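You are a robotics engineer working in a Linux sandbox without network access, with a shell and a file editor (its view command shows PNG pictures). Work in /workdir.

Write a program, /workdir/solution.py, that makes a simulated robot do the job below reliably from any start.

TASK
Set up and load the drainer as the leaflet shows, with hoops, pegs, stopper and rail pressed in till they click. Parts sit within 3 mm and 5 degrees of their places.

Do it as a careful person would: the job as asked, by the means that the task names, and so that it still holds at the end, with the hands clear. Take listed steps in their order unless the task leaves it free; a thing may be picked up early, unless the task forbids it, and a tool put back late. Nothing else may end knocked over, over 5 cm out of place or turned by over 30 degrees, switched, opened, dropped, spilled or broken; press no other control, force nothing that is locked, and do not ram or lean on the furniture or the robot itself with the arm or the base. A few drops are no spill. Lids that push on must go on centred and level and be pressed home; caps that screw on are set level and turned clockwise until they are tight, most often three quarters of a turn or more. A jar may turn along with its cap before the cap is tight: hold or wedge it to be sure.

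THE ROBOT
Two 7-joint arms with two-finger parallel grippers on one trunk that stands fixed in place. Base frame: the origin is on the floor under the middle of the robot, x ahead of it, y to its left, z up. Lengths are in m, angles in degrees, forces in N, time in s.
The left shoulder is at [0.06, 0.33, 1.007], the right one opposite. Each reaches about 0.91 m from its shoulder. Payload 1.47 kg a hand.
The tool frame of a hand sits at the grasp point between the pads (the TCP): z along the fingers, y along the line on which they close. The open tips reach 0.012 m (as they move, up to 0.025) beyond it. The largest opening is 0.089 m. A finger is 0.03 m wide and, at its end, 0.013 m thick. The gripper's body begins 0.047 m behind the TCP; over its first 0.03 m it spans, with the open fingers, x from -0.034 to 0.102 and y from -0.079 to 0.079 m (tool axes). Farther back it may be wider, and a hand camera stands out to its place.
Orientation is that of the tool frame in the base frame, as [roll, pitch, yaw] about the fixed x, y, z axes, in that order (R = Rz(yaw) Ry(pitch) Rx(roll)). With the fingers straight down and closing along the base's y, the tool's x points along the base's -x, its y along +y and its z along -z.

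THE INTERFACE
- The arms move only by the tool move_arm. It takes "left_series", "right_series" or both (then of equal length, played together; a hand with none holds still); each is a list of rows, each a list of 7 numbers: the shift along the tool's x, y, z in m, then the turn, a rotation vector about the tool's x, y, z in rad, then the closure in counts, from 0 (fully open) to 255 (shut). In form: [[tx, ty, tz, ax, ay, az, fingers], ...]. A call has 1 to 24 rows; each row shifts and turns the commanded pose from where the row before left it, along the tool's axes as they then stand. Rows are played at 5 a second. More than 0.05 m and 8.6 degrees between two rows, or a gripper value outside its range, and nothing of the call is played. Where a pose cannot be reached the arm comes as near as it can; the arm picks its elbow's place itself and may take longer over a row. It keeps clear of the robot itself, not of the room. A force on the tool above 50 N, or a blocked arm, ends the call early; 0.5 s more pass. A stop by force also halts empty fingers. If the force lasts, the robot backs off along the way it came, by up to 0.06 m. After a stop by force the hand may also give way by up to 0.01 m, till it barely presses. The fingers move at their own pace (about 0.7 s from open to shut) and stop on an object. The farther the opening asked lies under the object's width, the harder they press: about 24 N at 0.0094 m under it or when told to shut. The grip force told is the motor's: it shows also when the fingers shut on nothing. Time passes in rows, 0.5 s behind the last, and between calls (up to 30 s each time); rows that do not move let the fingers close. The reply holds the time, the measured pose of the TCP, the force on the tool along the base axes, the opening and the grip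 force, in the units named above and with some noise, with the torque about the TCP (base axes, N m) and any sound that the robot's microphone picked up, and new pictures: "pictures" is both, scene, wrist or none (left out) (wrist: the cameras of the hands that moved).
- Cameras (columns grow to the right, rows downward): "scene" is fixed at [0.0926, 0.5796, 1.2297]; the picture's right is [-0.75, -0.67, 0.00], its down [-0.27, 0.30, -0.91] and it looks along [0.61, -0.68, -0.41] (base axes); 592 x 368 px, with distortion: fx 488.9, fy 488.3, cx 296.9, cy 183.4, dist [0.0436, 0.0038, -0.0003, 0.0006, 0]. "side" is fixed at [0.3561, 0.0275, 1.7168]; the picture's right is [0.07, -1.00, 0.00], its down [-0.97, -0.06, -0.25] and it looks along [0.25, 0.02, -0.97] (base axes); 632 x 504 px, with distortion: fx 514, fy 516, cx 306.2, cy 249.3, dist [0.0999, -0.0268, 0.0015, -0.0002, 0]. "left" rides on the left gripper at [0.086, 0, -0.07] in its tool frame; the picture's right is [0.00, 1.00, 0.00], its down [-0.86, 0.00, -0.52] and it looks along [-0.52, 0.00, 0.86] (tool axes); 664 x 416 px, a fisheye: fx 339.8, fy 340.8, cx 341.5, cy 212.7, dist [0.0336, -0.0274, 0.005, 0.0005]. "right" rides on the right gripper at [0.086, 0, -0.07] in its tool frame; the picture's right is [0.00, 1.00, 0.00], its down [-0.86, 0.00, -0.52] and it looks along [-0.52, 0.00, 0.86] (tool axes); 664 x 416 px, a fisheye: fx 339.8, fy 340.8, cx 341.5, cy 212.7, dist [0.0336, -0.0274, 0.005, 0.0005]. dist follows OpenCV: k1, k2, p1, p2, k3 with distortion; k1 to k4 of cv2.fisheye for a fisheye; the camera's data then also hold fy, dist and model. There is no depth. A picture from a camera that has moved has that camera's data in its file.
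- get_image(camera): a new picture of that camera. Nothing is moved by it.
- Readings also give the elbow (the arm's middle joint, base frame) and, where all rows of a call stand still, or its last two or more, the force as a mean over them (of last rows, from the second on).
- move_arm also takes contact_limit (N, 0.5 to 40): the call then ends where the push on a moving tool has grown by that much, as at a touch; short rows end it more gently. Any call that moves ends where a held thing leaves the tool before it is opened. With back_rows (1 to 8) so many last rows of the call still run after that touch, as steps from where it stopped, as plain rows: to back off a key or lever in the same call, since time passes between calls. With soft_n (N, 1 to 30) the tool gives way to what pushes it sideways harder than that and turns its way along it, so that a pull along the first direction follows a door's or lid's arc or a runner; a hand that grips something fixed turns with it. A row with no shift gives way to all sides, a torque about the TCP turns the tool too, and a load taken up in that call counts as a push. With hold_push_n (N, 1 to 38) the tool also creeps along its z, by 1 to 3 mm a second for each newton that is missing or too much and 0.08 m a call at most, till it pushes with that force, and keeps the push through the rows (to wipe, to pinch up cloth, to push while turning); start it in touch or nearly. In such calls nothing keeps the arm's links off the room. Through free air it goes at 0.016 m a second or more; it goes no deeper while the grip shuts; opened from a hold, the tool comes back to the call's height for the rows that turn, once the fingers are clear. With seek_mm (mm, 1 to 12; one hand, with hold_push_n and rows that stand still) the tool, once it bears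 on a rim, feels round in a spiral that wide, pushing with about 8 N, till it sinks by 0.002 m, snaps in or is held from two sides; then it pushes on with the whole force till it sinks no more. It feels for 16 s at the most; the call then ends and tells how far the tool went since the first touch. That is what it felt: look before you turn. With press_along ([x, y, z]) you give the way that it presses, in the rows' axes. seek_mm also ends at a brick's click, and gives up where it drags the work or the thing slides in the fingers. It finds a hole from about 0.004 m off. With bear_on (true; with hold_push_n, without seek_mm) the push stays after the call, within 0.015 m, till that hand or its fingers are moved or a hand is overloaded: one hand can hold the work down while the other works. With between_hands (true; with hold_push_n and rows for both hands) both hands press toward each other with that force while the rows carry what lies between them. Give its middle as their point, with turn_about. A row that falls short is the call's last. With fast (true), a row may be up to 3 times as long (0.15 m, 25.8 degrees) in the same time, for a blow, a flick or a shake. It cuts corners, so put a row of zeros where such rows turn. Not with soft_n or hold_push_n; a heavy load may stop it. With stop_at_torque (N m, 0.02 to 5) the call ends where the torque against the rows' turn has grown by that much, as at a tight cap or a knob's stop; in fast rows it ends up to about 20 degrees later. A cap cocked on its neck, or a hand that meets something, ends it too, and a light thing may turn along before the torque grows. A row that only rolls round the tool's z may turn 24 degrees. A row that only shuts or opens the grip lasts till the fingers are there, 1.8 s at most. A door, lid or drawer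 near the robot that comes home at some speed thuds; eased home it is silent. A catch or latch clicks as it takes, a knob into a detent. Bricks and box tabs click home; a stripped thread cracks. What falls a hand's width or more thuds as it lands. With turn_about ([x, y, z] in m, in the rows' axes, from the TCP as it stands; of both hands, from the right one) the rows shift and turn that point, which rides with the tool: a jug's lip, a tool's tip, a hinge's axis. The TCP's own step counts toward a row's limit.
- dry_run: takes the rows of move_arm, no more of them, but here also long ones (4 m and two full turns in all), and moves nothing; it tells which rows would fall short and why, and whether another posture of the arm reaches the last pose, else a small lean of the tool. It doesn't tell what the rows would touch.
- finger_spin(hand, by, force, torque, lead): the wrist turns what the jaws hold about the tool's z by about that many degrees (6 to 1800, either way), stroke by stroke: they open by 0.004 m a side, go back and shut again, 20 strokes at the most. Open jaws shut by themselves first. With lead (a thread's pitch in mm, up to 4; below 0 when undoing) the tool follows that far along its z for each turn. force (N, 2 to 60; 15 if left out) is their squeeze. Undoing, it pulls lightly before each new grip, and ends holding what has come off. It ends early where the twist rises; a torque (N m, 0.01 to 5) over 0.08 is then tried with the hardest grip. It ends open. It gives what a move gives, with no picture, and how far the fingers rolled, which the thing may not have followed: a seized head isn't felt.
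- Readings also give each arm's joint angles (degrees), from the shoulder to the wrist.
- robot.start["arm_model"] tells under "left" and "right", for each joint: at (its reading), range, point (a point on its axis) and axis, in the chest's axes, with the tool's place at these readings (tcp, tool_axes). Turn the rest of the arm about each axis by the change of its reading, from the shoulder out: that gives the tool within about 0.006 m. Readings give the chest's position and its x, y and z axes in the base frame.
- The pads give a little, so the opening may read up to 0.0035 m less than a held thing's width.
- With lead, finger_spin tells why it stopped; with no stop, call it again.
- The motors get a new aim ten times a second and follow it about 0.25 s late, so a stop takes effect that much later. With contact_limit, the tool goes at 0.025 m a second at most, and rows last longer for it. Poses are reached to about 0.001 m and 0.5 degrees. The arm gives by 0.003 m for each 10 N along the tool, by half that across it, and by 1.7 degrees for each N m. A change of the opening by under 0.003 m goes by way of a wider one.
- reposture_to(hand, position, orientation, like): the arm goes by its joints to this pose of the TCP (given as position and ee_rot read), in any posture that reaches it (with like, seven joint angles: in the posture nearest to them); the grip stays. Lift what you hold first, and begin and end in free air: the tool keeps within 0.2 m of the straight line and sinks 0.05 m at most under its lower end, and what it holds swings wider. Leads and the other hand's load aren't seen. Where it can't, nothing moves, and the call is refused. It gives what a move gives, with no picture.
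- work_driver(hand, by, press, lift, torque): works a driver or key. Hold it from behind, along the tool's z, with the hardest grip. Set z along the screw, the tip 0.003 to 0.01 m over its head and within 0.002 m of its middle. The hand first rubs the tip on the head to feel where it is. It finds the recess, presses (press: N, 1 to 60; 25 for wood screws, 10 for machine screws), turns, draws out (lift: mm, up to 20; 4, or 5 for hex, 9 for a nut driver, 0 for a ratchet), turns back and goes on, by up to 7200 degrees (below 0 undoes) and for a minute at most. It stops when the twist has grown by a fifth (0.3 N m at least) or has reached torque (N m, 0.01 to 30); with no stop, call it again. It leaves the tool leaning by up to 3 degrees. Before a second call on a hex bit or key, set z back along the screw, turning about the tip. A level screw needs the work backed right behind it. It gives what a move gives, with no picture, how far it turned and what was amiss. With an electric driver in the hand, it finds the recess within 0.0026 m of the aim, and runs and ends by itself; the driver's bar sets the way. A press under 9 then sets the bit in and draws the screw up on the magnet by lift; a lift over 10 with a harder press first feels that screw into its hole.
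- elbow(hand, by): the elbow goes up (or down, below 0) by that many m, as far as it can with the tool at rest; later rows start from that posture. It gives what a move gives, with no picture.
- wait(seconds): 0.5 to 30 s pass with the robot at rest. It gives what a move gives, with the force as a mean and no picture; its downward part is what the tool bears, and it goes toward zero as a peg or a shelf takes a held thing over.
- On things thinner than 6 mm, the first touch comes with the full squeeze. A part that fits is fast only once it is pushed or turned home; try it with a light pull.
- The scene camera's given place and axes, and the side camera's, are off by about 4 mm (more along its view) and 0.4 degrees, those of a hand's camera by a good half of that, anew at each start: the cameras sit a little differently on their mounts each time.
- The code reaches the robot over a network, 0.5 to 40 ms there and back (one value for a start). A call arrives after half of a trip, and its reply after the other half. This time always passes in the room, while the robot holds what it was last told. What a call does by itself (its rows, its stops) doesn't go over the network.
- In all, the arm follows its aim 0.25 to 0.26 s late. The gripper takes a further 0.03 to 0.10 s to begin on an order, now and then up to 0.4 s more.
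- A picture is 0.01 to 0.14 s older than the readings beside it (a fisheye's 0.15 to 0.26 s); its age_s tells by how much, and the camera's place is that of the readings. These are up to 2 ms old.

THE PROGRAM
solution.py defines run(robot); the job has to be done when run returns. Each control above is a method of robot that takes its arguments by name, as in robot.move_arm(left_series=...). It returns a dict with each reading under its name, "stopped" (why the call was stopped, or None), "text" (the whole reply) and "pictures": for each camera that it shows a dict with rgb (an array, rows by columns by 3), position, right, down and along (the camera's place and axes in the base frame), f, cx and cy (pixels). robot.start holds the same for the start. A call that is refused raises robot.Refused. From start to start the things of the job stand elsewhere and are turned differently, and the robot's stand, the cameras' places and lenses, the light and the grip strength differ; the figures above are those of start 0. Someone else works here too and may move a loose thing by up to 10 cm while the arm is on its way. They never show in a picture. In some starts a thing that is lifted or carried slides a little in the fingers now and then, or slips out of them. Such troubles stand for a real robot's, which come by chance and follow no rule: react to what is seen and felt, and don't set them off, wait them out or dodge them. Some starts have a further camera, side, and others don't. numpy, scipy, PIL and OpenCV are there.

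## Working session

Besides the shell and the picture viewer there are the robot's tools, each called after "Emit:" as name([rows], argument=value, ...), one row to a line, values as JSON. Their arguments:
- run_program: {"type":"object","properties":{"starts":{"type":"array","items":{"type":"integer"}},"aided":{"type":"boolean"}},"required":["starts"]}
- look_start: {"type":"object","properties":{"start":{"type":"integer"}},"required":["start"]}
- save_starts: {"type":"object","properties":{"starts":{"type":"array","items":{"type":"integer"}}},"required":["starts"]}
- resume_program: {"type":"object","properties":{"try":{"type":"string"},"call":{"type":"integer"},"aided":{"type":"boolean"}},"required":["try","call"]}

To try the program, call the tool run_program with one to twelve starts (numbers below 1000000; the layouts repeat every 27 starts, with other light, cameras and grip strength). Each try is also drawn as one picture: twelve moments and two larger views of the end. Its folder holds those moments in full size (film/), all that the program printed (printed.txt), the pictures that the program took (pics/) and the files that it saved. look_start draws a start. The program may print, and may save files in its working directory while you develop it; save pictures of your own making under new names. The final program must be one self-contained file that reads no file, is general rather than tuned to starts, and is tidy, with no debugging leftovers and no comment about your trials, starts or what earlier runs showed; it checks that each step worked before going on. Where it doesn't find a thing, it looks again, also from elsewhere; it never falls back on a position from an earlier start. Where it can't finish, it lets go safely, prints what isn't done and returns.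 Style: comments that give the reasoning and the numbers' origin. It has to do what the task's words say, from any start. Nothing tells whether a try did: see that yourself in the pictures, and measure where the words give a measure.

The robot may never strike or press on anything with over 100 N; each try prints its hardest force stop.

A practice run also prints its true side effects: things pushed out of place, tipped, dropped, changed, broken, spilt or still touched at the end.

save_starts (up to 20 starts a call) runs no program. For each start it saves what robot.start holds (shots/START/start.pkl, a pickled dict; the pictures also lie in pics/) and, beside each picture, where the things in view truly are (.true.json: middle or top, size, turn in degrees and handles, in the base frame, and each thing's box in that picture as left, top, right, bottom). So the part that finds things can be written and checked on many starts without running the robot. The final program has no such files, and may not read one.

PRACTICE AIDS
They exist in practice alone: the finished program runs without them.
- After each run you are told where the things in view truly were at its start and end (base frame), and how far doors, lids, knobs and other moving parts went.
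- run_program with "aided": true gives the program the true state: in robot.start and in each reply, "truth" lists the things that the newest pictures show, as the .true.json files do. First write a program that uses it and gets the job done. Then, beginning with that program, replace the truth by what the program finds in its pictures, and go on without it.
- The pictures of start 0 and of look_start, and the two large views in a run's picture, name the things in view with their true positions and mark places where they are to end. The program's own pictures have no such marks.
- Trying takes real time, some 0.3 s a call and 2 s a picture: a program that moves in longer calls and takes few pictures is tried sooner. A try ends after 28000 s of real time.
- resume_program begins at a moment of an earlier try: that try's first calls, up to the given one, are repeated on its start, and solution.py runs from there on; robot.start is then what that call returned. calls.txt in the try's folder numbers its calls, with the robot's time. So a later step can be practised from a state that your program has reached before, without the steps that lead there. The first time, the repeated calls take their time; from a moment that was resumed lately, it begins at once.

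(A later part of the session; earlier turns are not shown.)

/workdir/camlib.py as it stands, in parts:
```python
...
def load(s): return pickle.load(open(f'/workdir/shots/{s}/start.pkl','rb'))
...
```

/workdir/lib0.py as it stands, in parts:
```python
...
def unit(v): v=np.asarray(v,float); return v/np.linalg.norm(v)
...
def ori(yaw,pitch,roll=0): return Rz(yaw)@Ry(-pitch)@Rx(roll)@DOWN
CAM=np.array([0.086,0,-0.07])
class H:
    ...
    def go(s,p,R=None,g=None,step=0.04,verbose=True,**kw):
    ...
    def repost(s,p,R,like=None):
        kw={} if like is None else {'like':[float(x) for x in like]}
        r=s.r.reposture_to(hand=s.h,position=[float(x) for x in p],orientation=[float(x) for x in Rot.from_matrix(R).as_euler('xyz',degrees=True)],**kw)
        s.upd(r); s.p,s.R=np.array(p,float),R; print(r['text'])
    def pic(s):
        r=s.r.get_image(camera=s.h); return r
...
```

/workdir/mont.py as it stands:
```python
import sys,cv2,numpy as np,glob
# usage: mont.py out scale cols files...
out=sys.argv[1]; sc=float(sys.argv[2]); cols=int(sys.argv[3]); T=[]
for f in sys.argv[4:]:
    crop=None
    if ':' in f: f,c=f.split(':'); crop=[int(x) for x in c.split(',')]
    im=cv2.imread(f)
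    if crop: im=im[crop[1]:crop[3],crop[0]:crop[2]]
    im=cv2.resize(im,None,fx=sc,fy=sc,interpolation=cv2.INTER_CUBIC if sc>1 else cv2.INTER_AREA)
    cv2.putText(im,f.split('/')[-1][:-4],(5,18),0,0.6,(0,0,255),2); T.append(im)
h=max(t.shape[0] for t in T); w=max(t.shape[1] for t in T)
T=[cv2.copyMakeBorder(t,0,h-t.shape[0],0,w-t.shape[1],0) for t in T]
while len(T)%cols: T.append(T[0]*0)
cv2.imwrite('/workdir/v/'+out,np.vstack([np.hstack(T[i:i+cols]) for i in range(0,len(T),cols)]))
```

View /workdir/v/a.png

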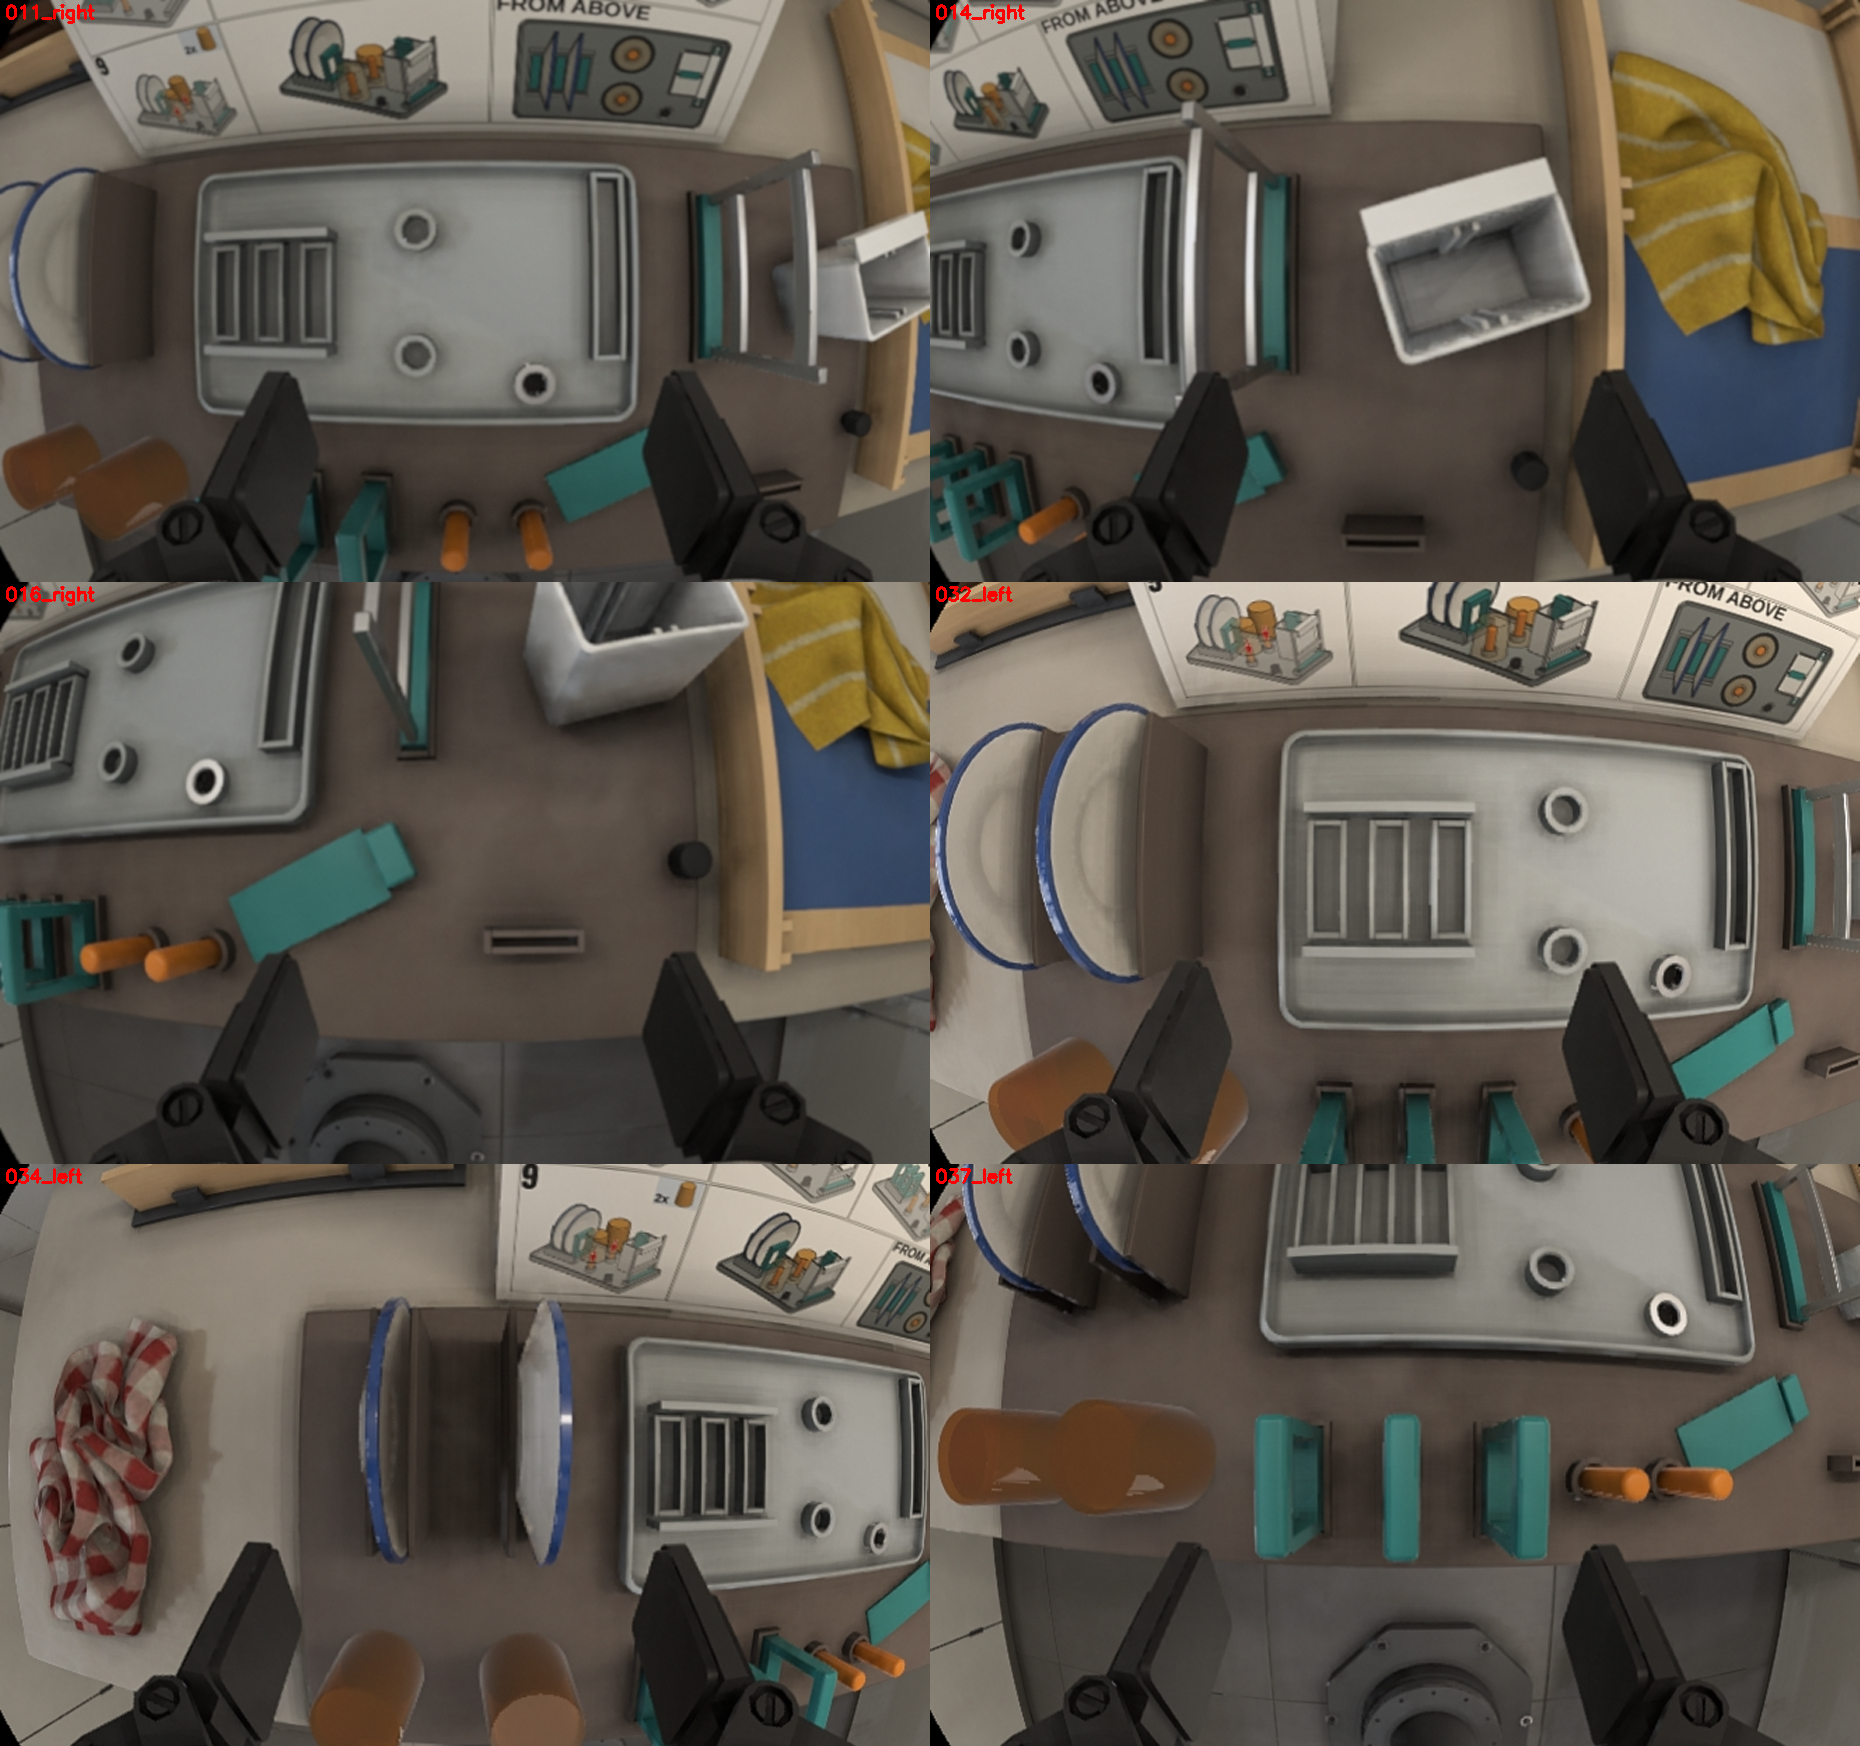

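View /workdir/v/b.png

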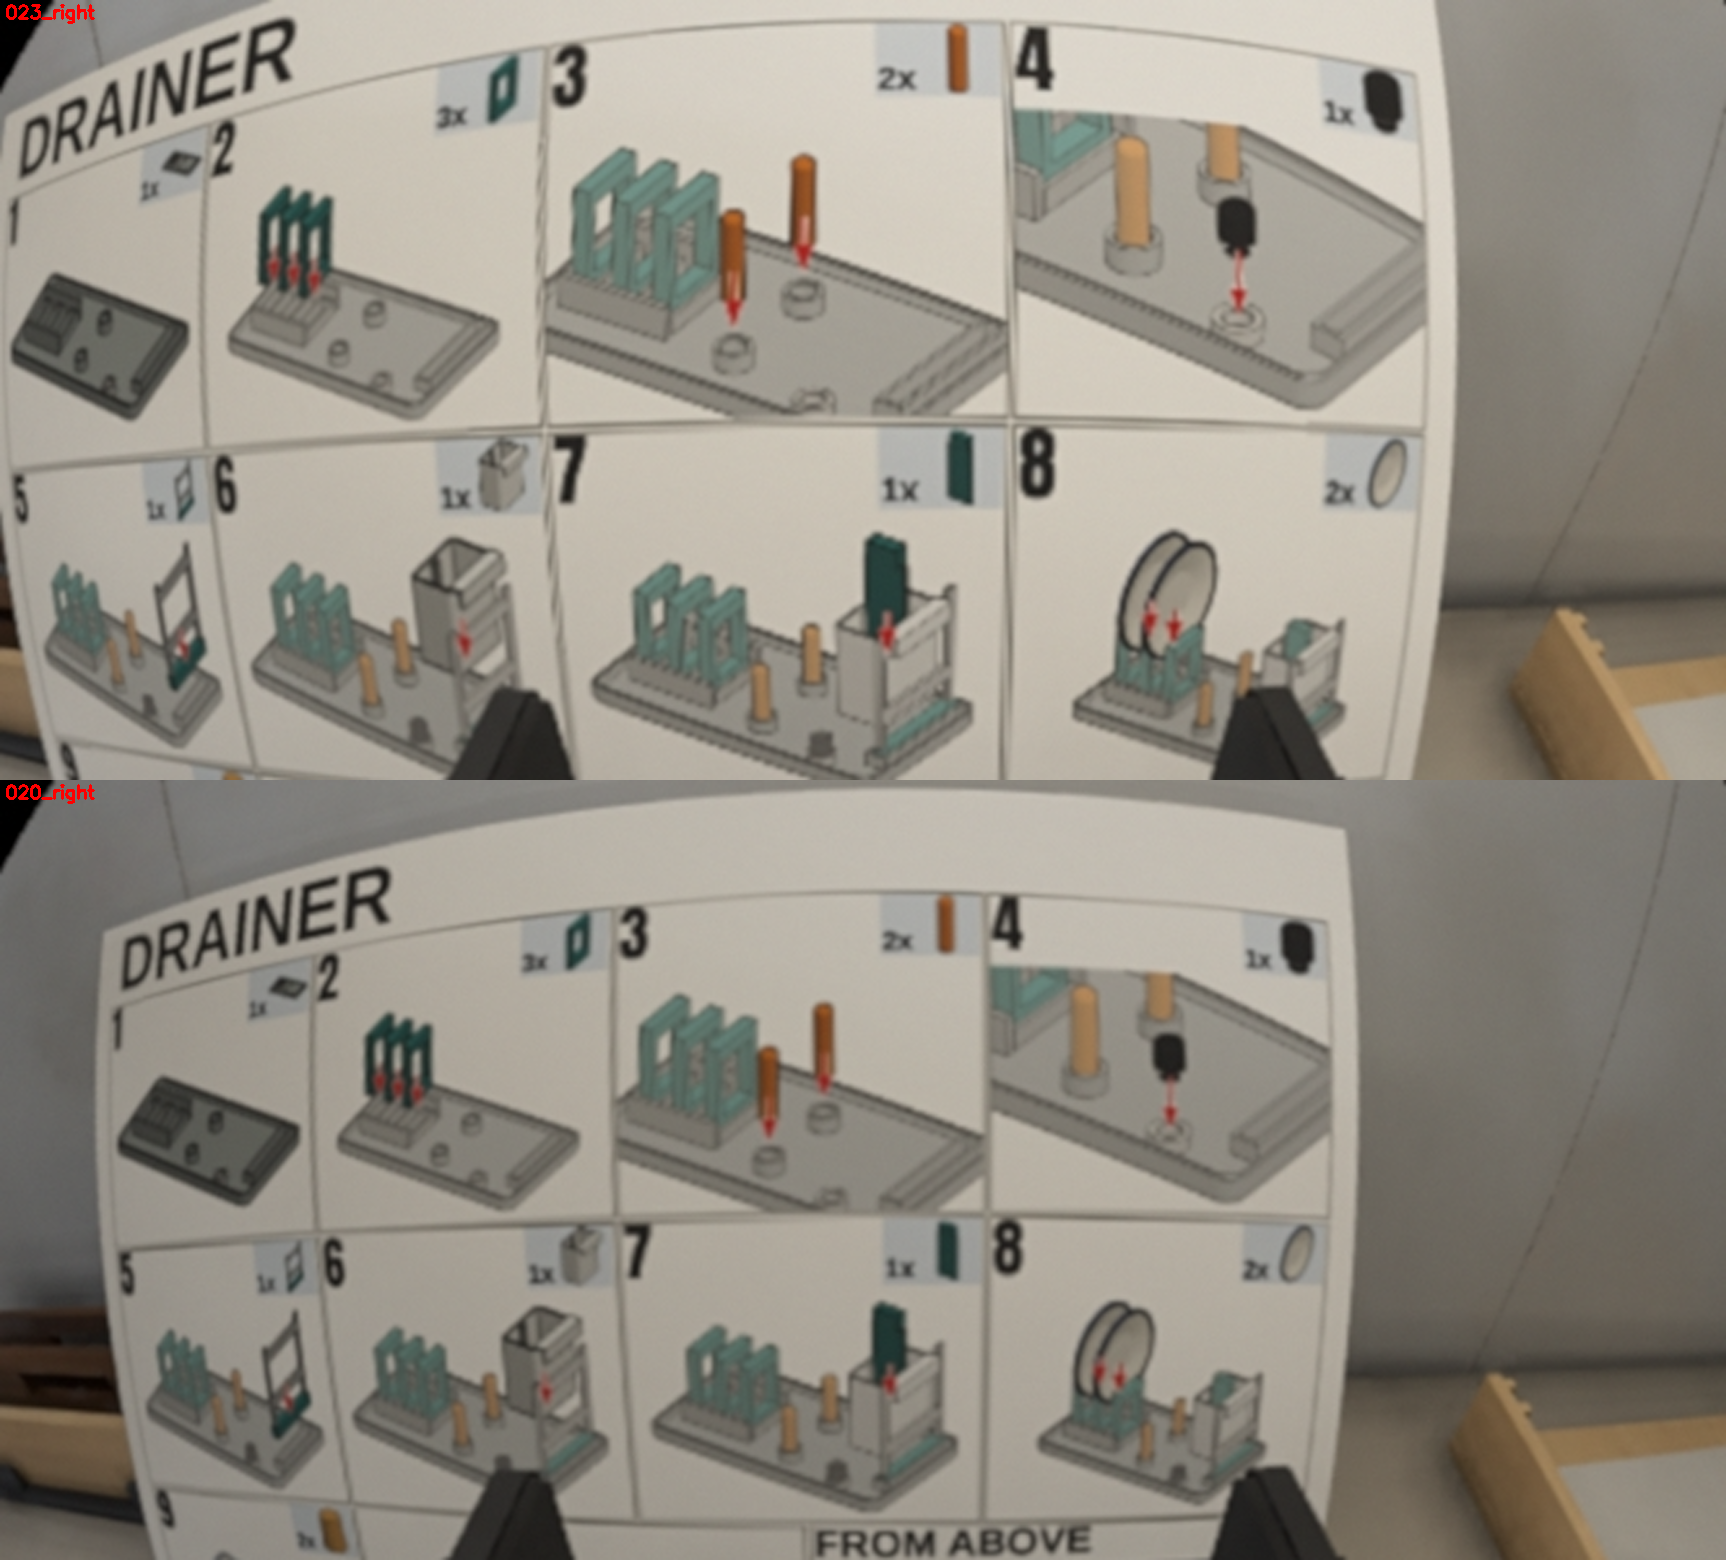

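```bash
cd /workdir; python3 -c "
from camlib import *
for s in range(27):
    d=load(s); o=[]
    for h in ('left','right'):
        g=cv2.cvtColor(d['pictures'][h]['rgb'],cv2.COLOR_RGB2GRAY).astype(np.float32)
        a=cv2.GaussianBlur(g,(0,0),2.0); m1=np.hypot(cv2.Sobel(g,5,1,0),cv2.Sobel(g,5,0,1)); m2=np.hypot(cv2.Sobel(a,5,1,0),cv2.Sobel(a,5,0,1))
        k=m2>np.percentile(m2,97); n=np.median(np.abs(g-cv2.GaussianBlur(g,(0,0),1.0))[m2<np.percentile(m2,30)])
        o.append('%s sharp %.2f noise %.2f mean %d rgb %s'%(h,np.percentile(m1[k],90)/np.percentile(m2[k],90),n,g.mean(),d['pictures'][h]['rgb'].mean((0,1)).round()))
    print(s,o)
"
```

```text
0 ['left sharp 2.37 noise 0.46 mean 121 rgb [129. 121. 109.]', 'right sharp 1.98 noise 0.43 mean 103 rgb [108. 103.  95.]']
1 ['left sharp 1.99 noise 0.47 mean 142 rgb [145. 143. 136.]', 'right sharp 2.39 noise 0.53 mean 143 rgb [143. 144. 139.]']
2 ['left sharp 2.33 noise 0.43 mean 108 rgb [112. 108. 104.]', 'right sharp 2.15 noise 0.48 mean 147 rgb [153. 147. 140.]']
3 ['left sharp 2.25 noise 0.43 mean 127 rgb [128. 128. 119.]', 'right sharp 2.02 noise 0.46 mean 154 rgb [165. 154. 135.]']
4 ['left sharp 1.83 noise 0.42 mean 97 rgb [103.  98.  86.]', 'right sharp 2.51 noise 0.48 mean 114 rgb [118. 115. 103.]']
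5 ['left sharp 2.41 noise 0.46 mean 103 rgb [111. 103.  88.]', 'right sharp 2.29 noise 0.48 mean 113 rgb [125. 112.  93.]']
6 ['left sharp 2.30 noise 0.45 mean 105 rgb [108. 106. 101.]', 'right sharp 2.56 noise 0.48 mean 115 rgb [113. 117. 114.]']
7 ['left sharp 2.19 noise 0.45 mean 126 rgb [135. 125. 111.]', 'right sharp 1.99 noise 0.46 mean 150 rgb [163. 148. 128.]']
8 ['left sharp 1.84 noise 0.44 mean 135 rgb [144. 134. 120.]', 'right sharp 2.47 noise 0.46 mean 131 rgb [141. 130. 114.]']
9 ['left sharp 2.48 noise 0.50 mean 118 rgb [120. 119. 114.]', 'right sharp 2.21 noise 0.46 mean 105 rgb [105. 106. 100.]']
10 ['left sharp 1.94 noise 0.45 mean 132 rgb [145. 130. 113.]', 'right sharp 2.33 noise 0.50 mean 140 rgb [154. 138. 117.]']
11 ['left sharp 1.98 noise 0.42 mean 102 rgb [109. 102.  91.]', 'right sharp 1.93 noise 0.49 mean 126 rgb [131. 127. 114.]']
12 ['left sharp 2.13 noise 0.44 mean 102 rgb [108. 101.  91.]', 'right sharp 1.95 noise 0.44 mean 108 rgb [116. 108.  96.]']
13 ['left sharp 2.24 noise 0.46 mean 109 rgb [112. 110. 101.]', 'right sharp 2.23 noise 0.45 mean 106 rgb [110. 107.  98.]']
14 ['left sharp 2.43 noise 0.48 mean 127 rgb [134. 127. 117.]', 'right sharp 2.29 noise 0.44 mean 102 rgb [108. 102.  92.]']
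15 ['left sharp 2.24 noise 0.48 mean 130 rgb [139. 129. 116.]', 'right sharp 1.84 noise 0.43 mean 129 rgb [139. 128. 114.]']
16 ['left sharp 1.85 noise 0.47 mean 142 rgb [147. 143. 132.]', 'right sharp 2.23 noise 0.46 mean 125 rgb [129. 126. 115.]']
17 ['left sharp 2.26 noise 0.48 mean 127 rgb [134. 126. 114.]', 'right sharp 1.94 noise 0.45 mean 115 rgb [123. 114.  99.]']
18 ['left sharp 1.88 noise 0.43 mean 131 rgb [138. 130. 122.]', 'right sharp 1.89 noise 0.44 mean 133 rgb [140. 133. 122.]']
19 ['left sharp 2.09 noise 0.48 mean 109 rgb [119. 108.  93.]', 'right sharp 1.78 noise 0.44 mean 106 rgb [121. 103.  86.]']
20 ['left sharp 2.27 noise 0.46 mean 134 rgb [142. 133. 117.]', 'right sharp 2.37 noise 0.53 mean 159 rgb [170. 159. 139.]']
21 ['left sharp 2.47 noise 0.46 mean 104 rgb [108. 104.  98.]', 'right sharp 2.39 noise 0.52 mean 123 rgb [126. 123. 115.]']
22 ['left sharp 2.04 noise 0.45 mean 132 rgb [141. 132. 116.]', 'right sharp 1.89 noise 0.48 mean 148 rgb [168. 144. 120.]']
23 ['left sharp 2.07 noise 0.46 mean 140 rgb [153. 137. 123.]', 'right sharp 1.82 noise 0.43 mean 128 rgb [131. 129. 116.]']
24 ['left sharp 2.20 noise 0.44 mean 93 rgb [100.  93.  82.]', 'right sharp 1.88 noise 0.43 mean 102 rgb [111. 101.  89.]']
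25 ['left sharp 2.04 noise 0.45 mean 120 rgb [128. 119. 108.]', 'right sharp 2.20 noise 0.45 mean 123 rgb [131. 122. 110.]']
26 ['left sharp 2.00 noise 0.46 mean 137 rgb [147. 136. 124.]', 'right sharp 2.03 noise 0.46 mean 137 rgb [146. 135. 124.]']
```

```bash
cd /workdir; cat > e2.py <<'E'
def run(robot):
    R=H(robot,'right'); L=H(robot,'left')
    print(robot.start['truth'])
    L.go([0.40,0.35,1.10])
    R.repost([0.50,-0.28,1.05],ori(0,31),like=[0,-20,0,130,0,40,0])
    L.repost([0.46,0.36,1.05],ori(0,31),like=[0,-20,0,130,0,40,0])
    AL=unit([-0.52,0,0.86])
    def view(A,t,dist,yaw,pitch,roll=0,up=0.0):
        Rm=ori(yaw,pitch,roll); al=Rm@unit(AL+np.array([0.86,0,0.52])*up); c=np.array(t)-dist*al; p=c-Rm@CAM
        rv=Rot.from_matrix(A.R.T@Rm).as_rotvec()
        hi=max(A.p[2],p[2],0.93)
        A.go([A.p[0],A.p[1],hi],verbose=False)
        d=robot.dry_run(**{A.h+'_series':[[*map(float,A.R.T@(p-A.p)),*map(float,rv),0]]})
        print('DRY',{k:v for k,v in d.items() if k!='text'},d['text'][:400])
        A.go([p[0],p[1],hi],Rm,verbose=False)
        A.go(p,Rm); robot.wait(seconds=0.5); return A.pic()
    y0=-0.005
    for yaw,pitch,roll in [(0,31,0),(0,60,0),(0,10,0),(0,31,25),(0,31,-25),(45,31,0),(-45,40,0),(80,20,0),(70,60,0)]:
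        view(R,[0.70,y0-0.06,0.77],0.25,yaw,pitch,roll,0.1)
    view(R,[0.71,y0-0.185,0.83],0.2,0,60,0,0.1)
    view(R,[0.71,y0-0.185,0.83],0.18,0,31,-35,0.1)
    view(R,[0.71,y0-0.185,0.83],0.18,0,31,35,0.1)
    for yaw,pitch,roll in [(0,31,0),(0,70,0),(0,0,0),(20,31,30),(20,31,-30),(90,10,0),(60,70,0)]:
        view(R,[0.615,-0.298,0.82],0.18,yaw,pitch,roll,0.1)
    for yaw,pitch,roll in [(0,31,0),(0,0,0),(40,10,0),(80,0,0)]:
        view(R,[0.60,-0.19,0.755],0.22,yaw,pitch,roll,0.1)
    view(R,[0.83,y0-0.11,0.79],0.17,0,65,0,0.1)
    view(R,[0.83,y0-0.0,0.79],0.18,10,65,0,0.1)
    r=view(R,[0.85,y0-0.0,0.85],0.28,10,65,0,0.1); print(r['truth'])
    R.go([0.5,-0.3,1.05],ori(0,31))
    for yaw,pitch,roll in [(0,31,0),(0,60,0),(0,10,0),(0,31,25),(0,31,-25),(-45,31,0),(45,40,0),(-80,20,0),(-70,60,0)]:
        view(L,[0.70,y0+0.06,0.77],0.25,yaw,pitch,roll,0.1)
    for yaw,pitch,roll in [(0,31,0),(0,65,0),(0,31,35),(0,31,-35)]:
        view(L,[0.716,y0+0.196,0.84],0.19,yaw,pitch,roll,0.1)
    for yaw,pitch,roll in [(0,31,0),(0,0,0),(0,31,35),(0,31,-35)]:
        view(L,[0.565,y0+0.13,0.80],0.19,yaw,pitch,roll,0.1)
    for yaw,pitch,roll in [(0,31,0),(0,0,0)]:
        view(L,[0.565,y0-0.02,0.79],0.19,yaw,pitch,roll,0.1)
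E
cat lib0.py e2.py > solution.py
```

```text
(no output)
```

Emit:
run_program(starts=[21], aided=true)

```text
start 21: the program ran to its end; ended at 249 s after 274 calls; force stops 0; side effects: none; picture: runs/005_start21/film.png
truly, at the start (base frame, m): drainer base middle [0.701, -0.005, 0.767], turned -90.0 degrees; hooked cutlery cup middle [0.615, -0.298, 0.796], turned -70.0 degrees; cup divider middle [0.614, -0.195, 0.756], turned -172.0 degrees; saucer middle [0.716, 0.191, 0.813], turned -90.0 degrees; saucer middle [0.716, 0.256, 0.813], turned -90.0 degrees; amber tea glass middle [0.571, 0.185, 0.788], turned -90.0 degrees; amber tea glass middle [0.571, 0.275, 0.788], turned -90.0 degrees; saucer hoop middle [0.561, 0.105, 0.791], turned -90.0 degrees; saucer hoop middle [0.561, 0.06, 0.791], turned -90.0 degrees; saucer hoop middle [0.561, 0.015, 0.791], turned -90.0 degrees; orange peg middle [0.561, -0.035, 0.781], turned -90.0 degrees; orange peg middle [0.561, -0.08, 0.781], turned -90.0 degrees; black drain stopper middle [0.525, -0.093, 0.764], turned -109.0 degrees; steel rail middle [0.711, -0.19, 0.812], turned -90.0 degrees; brown parts board middle [0.656, -0.005, 0.778], turned -90.0 degrees
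truly, at the end (base frame, m): drainer base middle [0.701, -0.005, 0.767], turned -90.0 degrees; hooked cutlery cup middle [0.615, -0.298, 0.796], turned -70.0 degrees; cup divider middle [0.614, -0.195, 0.756], turned -172.0 degrees; saucer middle [0.716, 0.191, 0.813], turned -70.0 degrees; saucer middle [0.716, 0.256, 0.813], turned -90.0 degrees; amber tea glass middle [0.571, 0.185, 0.788], turned -90.0 degrees; amber tea glass middle [0.571, 0.275, 0.788], turned -90.0 degrees; saucer hoop middle [0.561, 0.105, 0.791], turned -90.0 degrees; saucer hoop middle [0.561, 0.06, 0.791], turned -90.0 degrees; saucer hoop middle [0.561, 0.015, 0.791], turned -90.0 degrees; orange peg middle [0.561, -0.035, 0.781], turned -90.0 degrees; orange peg middle [0.561, -0.08, 0.781], turned -90.0 degrees; black drain stopper middle [0.525, -0.093, 0.764], turned -109.0 degrees; steel rail middle [0.711, -0.173, 0.811], turned -90.0 degrees; brown parts board middle [0.656, -0.005, 0.778], turned -90.0 degrees; drainer leaflet middle [0.899, -0.005, 0.873], turned -90.0 degrees
, 'centre': [0.701, -0.005, 0.767], 'size': [0.27, 0.15, 0.03], 'yaw': -90.0, 'tilt': 0, 'foot_top_z': [0.752, 0.782]}, {'name': 'hooked cutlery cup', 'centre': [0.615, -0.298, 0.796], 'size': [0.057, 0.074, 0.088], 'yaw': -70.0, 'tilt': 0, 'foot_top_z': [0.752, 0.839]}, {'name': 'cup divider', 'centre': [0.614, -0.195, 0.756], 'size': [0.037, 0.012, 0.099], 'yaw': -172.0, 'tilt': 87, 'foot_top_z': [0.747, 0.765]}, {'name': 'saucer', 'centre': [0.716, 0.191, 0.813], 'size': [0.12, 0.12, 0.014], 'yaw': -70.0, 'tilt': 89, 'foot_top_z': [0.753, 0.874]}, {'name': 'saucer', 'centre': [0.716, 0.256, 0.813], 'size': [0.12, 0.12, 0.014], 'yaw': -90.0, 'tilt': 89, 'foot_top_z': [0.753, 0.873]}, {'name': 'amber tea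 glass', 'centre': [0.571, 0.185, 0.788], 'size': [0.056, 0.055, 0.072], 'yaw': -90.0, 'tilt': 180, 'foot_top_z': [0.752, 0.824]}, {'name': 'amber tea glass', 'centre': [0.571, 0.275, 0.788], 'size': [0.056, 0.055, 0.072], 'yaw': -90.0, 'tilt': 180, 'foot_top_z': [0.752, 0.824]}, {'name': 'saucer hoop', 'centre': [0.561, 0.105, 0.791], 'size': [0.012, 0.05, 0.078], 'yaw': -90.0, 'tilt': 0, 'foot_top_z': [0.752, 0.83]}, {'name': 'saucer hoop', 'centre': [0.561, 0.06, 0.791], 'size': [0.012, 0.05, 0.078], 'yaw': -90.0, 'tilt': 0, 'foot_top_z': [0.752, 0.83]}, {'name': 'saucer hoop', 'centre': [0.561, 0.015, 0.791], 'size': [0.012, 0.05, 0.078], 'yaw': -90.0, 'tilt': 0, 'foot_top_z': [0.752, 0.83]}, {'name': 'orange peg', 'centre': [0.561, -0.035, 0.781], 'size': [0.014, 0.014, 0.058], 'yaw': -90.0, 'tilt': 0, 'foot_top_z': [0.752, 0.81]}, {'name': 'orange peg', 'centre': [0.561, -0.08, 0.781], 'size': [0.014, 0.014, 0.058], 'yaw': -90.0, 'tilt': 0, 'foot_top_z': [0.752, 0.81]}, {'name': 'black drain stopper', 'centre': [0.525, -0.093, 0.764], 'size': [0.018, 0.018, 0.024], 'yaw': -109.0, 'tilt': 0, 'foot_top_z': [0.752, 0.776]}, {'name': 'steel rail', 'centre': [0.711, -0.173, 0.811], 'size': [0.012, 0.1, 0.12], 'yaw': -90.0, 'tilt': 18, 'foot_top_z': [0.752, 0.87]}, {'name': 'brown parts board', 'centre': [0.656, -0.005, 0.778], 'size': [0.66, 0.28, 0.077], 'yaw': -90.0, 'tilt': 0, 'foot_top_z': [0.74, 0.817]}, {'name': 'drainer leaflet', 'centre': [0.899, -0.005, 0.873], 'size': [0.42, 0.193, 0.265], 'yaw': -90.0, 'tilt': 0, 'foot_top_z': [0.74, 1.005]}], 'pictures': {}} every row is in reach
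left go [ 0.5606 -0.025   0.8916] err mm [ 0.3 -0.6  1. ] deg [ 0.   0.2 -0.2] F [-0.7  0.3 -0.7] w 0.0887 q [16.5, 34.2, 24.9, 85.2, -15.1, 64.1, 44.0] None t 248.1
```

```bash
cd /workdir; grep -v "^DRY" runs/005_start21/printed.txt | grep " go " | cut -c1-220; grep "^DRY" runs/005_start21/printed.txt | sed 's/.*pictures.: {}}//' | sort | uniq -c;  grep "^DRY" runs/005_start21/printed.txt | head -1 | cut -c1-300; P=runs/005_start21/pics; ls $P/*.png | tr '\n' ' '; python3 mont.py a.png 0.72 4 $(ls $P/*_right.png | tail -n +2);  python3 mont.py b.png 0.72 4 $(ls $P/*_left.png | tail -n +2)
```

```text
left go [0.4  0.35 1.1 ] err mm [ 1.7  0.2 -0.5] deg [-0.1 -0.1 -0. ] F [ 0.3 -0.6  0.7] w 0.0888 q [53.5, -37.2, -38.9, 118.9, -22.3, 91.5, -159.9] None t 1.5
right go [ 0.638  -0.065   0.9145] err mm [-0.9  0.2  1.3] deg [-0.09  0.1   0.05] F [ 0.2 -0.3 -0.5] w 0.0886 q [14.4, 20.2, 13.1, 109.9, -40.1, 27.6, 57.9] None t 13.7
right go [ 0.5757 -0.065   0.8664] err mm [1.  0.1 0.5] deg [ 0.1  -0.1   0.07] F [-0.1  0.   0.2] w 0.0886 q [30.7, 16.6, 2.8, 127.1, -121.3, 34.3, 143.8] None t 17.8
right go [ 0.6939 -0.065   0.9271] err mm [1.1 0.1 0.9] deg [ 0.1  -0.2  -0.08] F [ 0.6 -0.9 -0.4] w 0.0886 q [12.3, 40.1, 17.8, 70.7, -17.7, 62.3, 32.3] None t 23.3
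right go [ 0.6455 -0.1308  0.902 ] err mm [-0.1  0.7  1.4] deg [0.09 0.   0.15] F [ 0.7 -0.6  0.5] w 0.0886 q [-27.2, 23.8, 46.9, 122.5, 15.7, 6.2, -10.6] None t 27.4
right go [6.455e-01 8.000e-04 9.020e-01] err mm [0.4 0.7 0.8] deg [-0.   0.   0.2] F [-0.7  0.6 -0.7] w 0.0886 q [43.6, 40.3, -4.2, 77.8, -41.1, 63.1, 66.9] None t 33.3
right go [ 0.6562 -0.1088  0.9145] err mm [0.1 0.1 1.1] deg [-0.13  0.01  0.05] F [ 1.1 -0.3 -0.6] w 0.0886 q [-13.8, 23.1, 34.3, 112.1, 5.6, 21.2, -34.6] None t 38.3
right go [ 0.6407 -0.0057  0.903 ] err mm [-0.2 -1.1 -0.9] deg [-0.04  0.18 -0.03] F [0.3 1.  0.1] w 0.0886 q [52.7, 41.1, -17.2, 78.8, -32.8, 61.9, 100.8] None t 44.6
right go [ 0.6942 -0.0978  0.9237] err mm [-0.2 -1.7 -0.2] deg [-0.13 -0.17  0.13] F [ 0.2 -0.3  0.5] w 0.0886 q [-7.2, 40.2, 31.8, 77.3, -2.6, 57.7, -62.5] None t 51.0
right go [ 0.6575 -0.1818  0.8664] err mm [-0.3 -0.9 -0.8] deg [ 0.17 -0.11  0.31] F [ 0.7 -0.8  1.1] w 0.0886 q [-52.1, 50.9, 62.4, 112.5, 35.7, 26.1, -109.6] None t 55.5
right go [ 0.6141 -0.19    0.8852] err mm [-0.2 -0.2  0.3] deg [-0.05 -0.    0.01] F [ 0.4  0.4 -0.8] w 0.0886 q [-34.1, 68.6, 78.2, 129.6, 38.4, -80.1, -69.9] None t 60.9
right go [ 0.6635 -0.1369  0.8905] err mm [-4.5 -6.6 -0.9] deg [ 3.16 -3.96  3.61] F [-0.4  0.2 -0.1] w 0.0886 q [19.8, 72.9, 51.3, 41.7, 85.5, -87.6, -114.5] None t 65.8
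right go [ 0.6635 -0.2431  0.8905] err mm [ 2.4 -5.8 -3.9] deg [ 3.16 -3.65  3.71] F [0.  0.2 0.6] w 0.0886 q [-49.0, 82.3, 94.9, 81.5, 119.8, -50.5, -168.2] None t 72.3
right go [ 0.5598 -0.298   0.8949] err mm [  6.3 -12.2 -16.2] deg [ 3.41 -3.85  3.68] F [ 0.1  0.4 -1. ] w 0.0886 q [-59.4, 28.9, 79.0, 128.3, 100.5, -28.7, -106.2] None t 76.5
right go [ 0.525  -0.298   0.8435] err mm [  9.2  -9.8 -19.7] deg [ 3.15 -3.67  3.77] F [-0.2 -1.   0. ] w 0.0886 q [-58.6, 76.6, 55.4, 153.4, -10.4, -84.6, -60.2] None t 82.8
right go [ 0.6063 -0.298   0.9126] err mm [  5.3  -9.1 -12.9] deg [ 3.41 -3.8   3.41] F [ 0.4 -0.5  0.1] w 0.0886 q [-24.0, 66.1, 73.9, 57.0, 119.8, -85.5, -153.7] None t 89.6
right go [ 0.585  -0.3582  0.8842] err mm [8.9 0.2 6.8] deg [-3.53  0.87 -2.55] F [-0.1 -0.4  0.8] w 0.0886 q [-47.7, 107.1, 129.8, 84.2, 89.5, -94.7, -175.2] None t 94.2
right go [ 0.5533 -0.2712  0.8842] err mm [13.4  2.7  2.9] deg [-3.75  1.21 -2.39] F [0.7 0.1 0.2] w 0.0886 q [-25.0, 47.8, 68.6, 117.7, 82.7, -77.3, -99.5] None t 99.2
right go [ 0.615  -0.3227  0.9096] err mm [-12.   24.3   3.6] deg [ -3.98 -18.28 -38.91] F [-0.4 -0.4 -0.6] w 0.0886 q [-41.4, 66.2, 92.1, 96.0, 94.8, -78.6, -175.4] None t 103.8
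right go [ 0.57   -0.3759  0.8435] err mm [-16.1  52.8  -8.1] deg [ -4.02 -18.14 -39.13] F [0.  0.7 0.4] w 0.0886 q [-90.6, 103.0, 62.5, 154.5, -18.8, -50.7, -112.2] None t 109.8
right go [ 0.5409 -0.19    0.8697] err mm [103.4  32.4 -10.4] deg [ -3.9  -18.25 -38.82] F [ 0.8  0.2 -0.7] w 0.0886 q [6.6, 64.8, 53.1, 78.1, 78.5, -82.9, -58.0] None t 116.8
right go [ 0.6084 -0.19    0.8837] err mm [70.1 -1.3  7.1] deg [ -6.43 -25.67 -38.97] F [-0.2 -0.7 -0.1] w 0.0886 q [14.0, 74.6, 60.2, 21.7, 99.1, -83.7, -107.1] None t 121.6
right go [ 0.5892 -0.199   0.8832] err mm [72.3 13.  -0.1] deg [ -6.61 -25.61 -38.99] F [ 0.3 -0.2 -0.1] w 0.0886 q [-6.5, 58.9, 61.7, 78.0, 91.7, -71.7, -112.6] None t 126.4
right go [ 0.6015 -0.1817  0.8837] err mm [76.3  1.6  5. ] deg [ -5.25 -26.55 -41.28] F [0.5 0.5 0.5] w 0.0886 q [8.3, 73.9, 70.6, 34.8, 89.5, -84.9, -176.5] None t 131.0
right go [ 0.7488 -0.115   0.8135] err mm [  43.6 -107.4  110.4] deg [-11.06 -15.37 -31.75] F [-0.1  0.1  0.2] w 0.0886 q [21.0, 87.8, 40.8, 24.8, 49.1, -70.1, -81.4] None t 138.3
right go [ 0.7437 -0.0202  0.8212] err mm [  51.6 -190.7  109. ] deg [ -9.96 -16.42 -40.07] F [ 0.7 -0.3  1.3] w 0.0886 q [25.8, 84.0, 14.6, 27.5, 72.8, -64.2, -77.4] None t 143.6
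right go [ 0.701  -0.0313  0.9583] err mm [  30.1 -125.7   89. ] deg [-10.06 -16.35 -40.15] F [ 0.4  0.4 -0.4] w 0.0886 q [35.3, 57.0, 1.9, 58.0, 86.3, -68.3, -72.8] None t 148.6
right go [ 0.5  -0.3   1.05] err mm [-109.1   85.3   37.8] deg [-10.16 -16.51 -39.96] F [ 0.5 -0.3  0.5] w 0.0886 q [36.8, -1.8, 16.5, 117.4, 130.0, -78.8, -70.7] None t 152.1
left go [0.638  0.055  0.9145] err mm [ 1.4 -2.4  1.3] deg [ 0.09 -0.1  -0.05] F [-0.3 -0.2 -0.4] w 0.0888 q [0.2, 24.2, 30.9, 106.7, -51.2, 33.1, 65.1] None t 157.2
left go [0.5757 0.055  0.8664] err mm [-0.5  0.2 -0.2] deg [ 0.05 -0.   -0.01] F [ 0.5 -0.4  0. ] w 0.0888 q [13.8, 18.3, 22.1, 127.1, -120.1, 39.5, 139.4] None t 162.8
left go [0.6939 0.055  0.9271] err mm [-0.2 -0.4  1.2] deg [ 0.1  -0.1   0.12] F [-0.2 -0.3 -1.3] w 0.0888 q [3.8, 44.4, 34.2, 68.2, -30.7, 66.3, 39.0] None t 168.3
left go [ 0.6455 -0.0108  0.902 ] err mm [ 1.3 -1.   2.2] deg [-0.17  0.2  -0.2 ] F [ 0.7 -0.2  0.2] w 0.0888 q [29.2, 43.6, 19.3, 73.3, -55.7, 72.0, 72.0] None t 172.6
left go [0.6455 0.1208 0.902 ] err mm [ 1.6 -0.2  1.7] deg [0.17 0.   0.1 ] F [ 0.  -0.4 -0.5] w 0.0888 q [-35.1, 29.5, 53.0, 121.4, -19.1, 6.3, 18.3] None t 178.6
left go [0.6562 0.0988 0.9145] err mm [0.9 0.5 0.5] deg [-0.05  0.19  0.1 ] F [-0.7 -0.2  0.3] w 0.0888 q [-33.8, 35.1, 57.6, 109.8, -30.8, 24.7, -8.2] None t 182.8
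left go [ 0.6407 -0.0043  0.903 ] err mm [0.6 0.9 0.5] deg [ 0.07 -0.07  0.1 ] F [ 0.4  0.2 -0.2] w 0.0888 q [30.5, 43.0, 17.5, 74.2, -55.2, 73.5, 110.0] None t 188.3
left go [0.6942 0.0878 0.9237] err mm [0.1 1.2 0.9] deg [-0.2  -0.03 -0.1 ] F [ 0.4 -0.5 -0.4] w 0.0888 q [-20.6, 51.7, 58.1, 75.0, -27.9, 61.9, -48.7] None t 194.6
left go [0.6575 0.1718 0.8664] err mm [ 4.6 -0.3 20.7] deg [ 0.2  -3.75  0.14] F [ 0.4 -0.6 28.3] w 0.09 q [-61.8, 72.9, 75.8, 114.7, -21.3, 19.6, -70.3] None t 199.9
left go [0.6599 0.191  0.9248] err mm [ 0.9  0.1 -0.1] deg [-0.09  0.1  -0.25] F [ 0.6  0.4 -0.1] w 0.0887 q [7.3, 14.8, 6.1, 117.5, -24.9, 19.1, 34.1] None t 206.0
left go [0.622  0.191  0.8789] err mm [0.2 0.3 0.1] deg [ 0.09  0.1  -0.22] F [ 0.3 -0.5 -0.1] w 0.0887 q [26.8, 14.1, -9.8, 129.5, -150.3, 30.2, 163.3] None t 210.4
left go [0.6693 0.1327 0.9091] err mm [-0.  -0.5  1.9] deg [-0.  -0.2 -0.2] F [ 0.5 -0.2  0.8] w 0.0887 q [35.3, 33.9, -5.0, 88.6, -49.2, 63.0, 66.6] None t 215.0
left go [0.6693 0.2493 0.9091] err mm [ 0.6 -0.7 -0.2] deg [-0.17 -0.1  -0.2 ] F [ 0.6 -0.3  0.6] w 0.0887 q [-44.7, 27.6, 49.9, 114.9, 41.4, 25.0, -48.1] None t 220.1
left go [0.5089 0.125  0.8848] err mm [0.5 0.1 0.1] deg [ 0.26 -0.   -0.05] F [-0.3 -0.1  0.2] w 0.0887 q [-60.9, -12.3, 87.4, 144.3, -15.9, 9.3, 44.4] None t 224.7
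left go [0.5606 0.125  0.9016] err mm [ 1.1 -0.4 -1.4] deg [ 0.   0.1 -0.2] F [0.6 0.3 0.3] w 0.0887 q [-26.5, 28.7, 56.8, 104.8, -27.1, 61.4, 40.4] None t 228.7
left go [0.5183 0.0667 0.8691] err mm [-0.4  1.9 -0.2] deg [-0.  0. -0.] F [-0.1  0.3  0.5] w 0.0887 q [10.0, 31.7, 43.6, 107.0, -65.7, 81.6, 92.6] None t 233.6
left go [0.5183 0.1833 0.8691] err mm [1.1 1.2 0.1] deg [-0.09  0.2  -0.15] F [-0.3  0.  -0.8] w 0.0887 q [24.3, 1.4, -13.1, 141.7, 89.7, 29.2, -78.5] None t 239.0
left go [ 0.5089 -0.025   0.8748] err mm [0.8 0.  0.7] deg [ 0.17 -0.    0.  ] F [0.8 0.5 0.4] w 0.0887 q [24.4, 16.2, 18.6, 120.2, -54.4, 31.4, 85.6] None t 243.9
left go [ 0.5606 -0.025   0.8916] err mm [ 0.3 -0.6  1. ] deg [ 0.   0.2 -0.2] F [-0.7  0.3 -0.7] w 0.0887 q [16.5, 34.2, 24.9, 85.2, -15.1, 64.1, 44.0] None t 248.1
     38  every row is in reach
      1  right hand would fall short: row 1 (row 1: joint 6, 7 at its end (1 is at the shoulder); short by 0.018 m and 11.0 degrees; another posture of the arm reaches the last pose)
      1  right hand would fall short: row 1 (row 1: joint 7 at its end (1 is at the shoulder); short by 0.004 m and 3.0 degrees; another posture of the arm reaches the last pose)
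      1  right hand would fall short: row 1 (row 1: joint 7 at its end (1 is at the shoulder); short by 0.038 m and 41.0 degrees; another posture of the arm reaches the last pose)
      1  right hand would fall short: row 1 (row 1: the arm is stretched; short by 0.009 m and 5.0 degrees; another posture of the arm reaches the last pose)
      1  right hand would fall short: row 1 (row 1: the arm is stretched; short by 0.02 m and 8.0 degrees; another posture of the arm reaches the last pose)
      1  right hand would fall short: row 1 (row 1: the arm is stretched; short by 0.048 m and 24.0 degrees; another posture of the arm reaches the last pose)
      1  right hand would fall short: row 1 (row 1: the arm is stretched; short by 0.121 m and 9.0 degrees; another posture of the arm reaches the last pose)
DRY {'stopped': None, 'every row is in reach': '', 'truth': [{'name': 'drainer base', 'centre': [0.701, -0.005, 0.767], 'size': [0.27, 0.15, 0.03], 'yaw': -90.0, 'tilt': 0, 'foot_top_z': [0.752, 0.782]}, {'name': 'hooked cutlery cup', 'centre': [0.615, -0.298, 0.796], 'size': [0.057, 0.074, 0.088], 
runs/005_start21/pics/000_left.png runs/005_start21/pics/000_right.png runs/005_start21/pics/000_scene.png runs/005_start21/pics/000_side.png runs/005_start21/pics/011_right.png runs/005_start21/pics/018_right.png runs/005_start21/pics/025_right.png runs/005_start21/pics/032_right.png runs/005_start21/pics/039_right.png runs/005_start21/pics/046_right.png runs/005_start21/pics/053_right.png runs/005_start21/pics/060_right.png runs/005_start21/pics/067_right.png runs/005_start21/pics/074_right.png runs/005_start21/pics/081_right.png runs/005_start21/pics/088_right.png runs/005_start21/pics/095_right.png runs/005_start21/pics/102_right.png runs/005_start21/pics/109_right.png runs/005_start21/pics/116_right.png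 runs/005_start21/pics/123_right.png runs/005_start21/pics/130_right.png runs/005_start21/pics/137_right.png runs/005_start21/pics/144_right.png runs/005_start21/pics/150_right.png runs/005_start21/pics/157_right.png runs/005_start21/pics/164_right.png runs/005_start21/pics/171_right.png runs/005_start21/pics/177_right.png runs/005_start21/pics/184_right.png runs/005_start21/pics/192_left.png runs/005_start21/pics/199_left.png runs/005_start21/pics/205_left.png runs/005_start21/pics/212_left.png runs/005_start21/pics/218_left.png runs/005_start21/pics/225_left.png runs/005_start21/pics/231_left.png runs/005_start21/pics/238_left.png runs/005_start21/pics/244_left.png runs/005_start21/pics/251_left.png runs/005_start21/pics/257_left.png runs/005_start21/pics/264_left.png runs/005_start21/pics/270_left.png runs/005_start21/pics/276_left.png runs/005_start21/pics/283_left.png runs/005_start21/pics/289_left.png runs/005_start21/pics/296_left.png runs/005_start21/pics/302_left.png runs/005_start21/pics/308_left.png 
```

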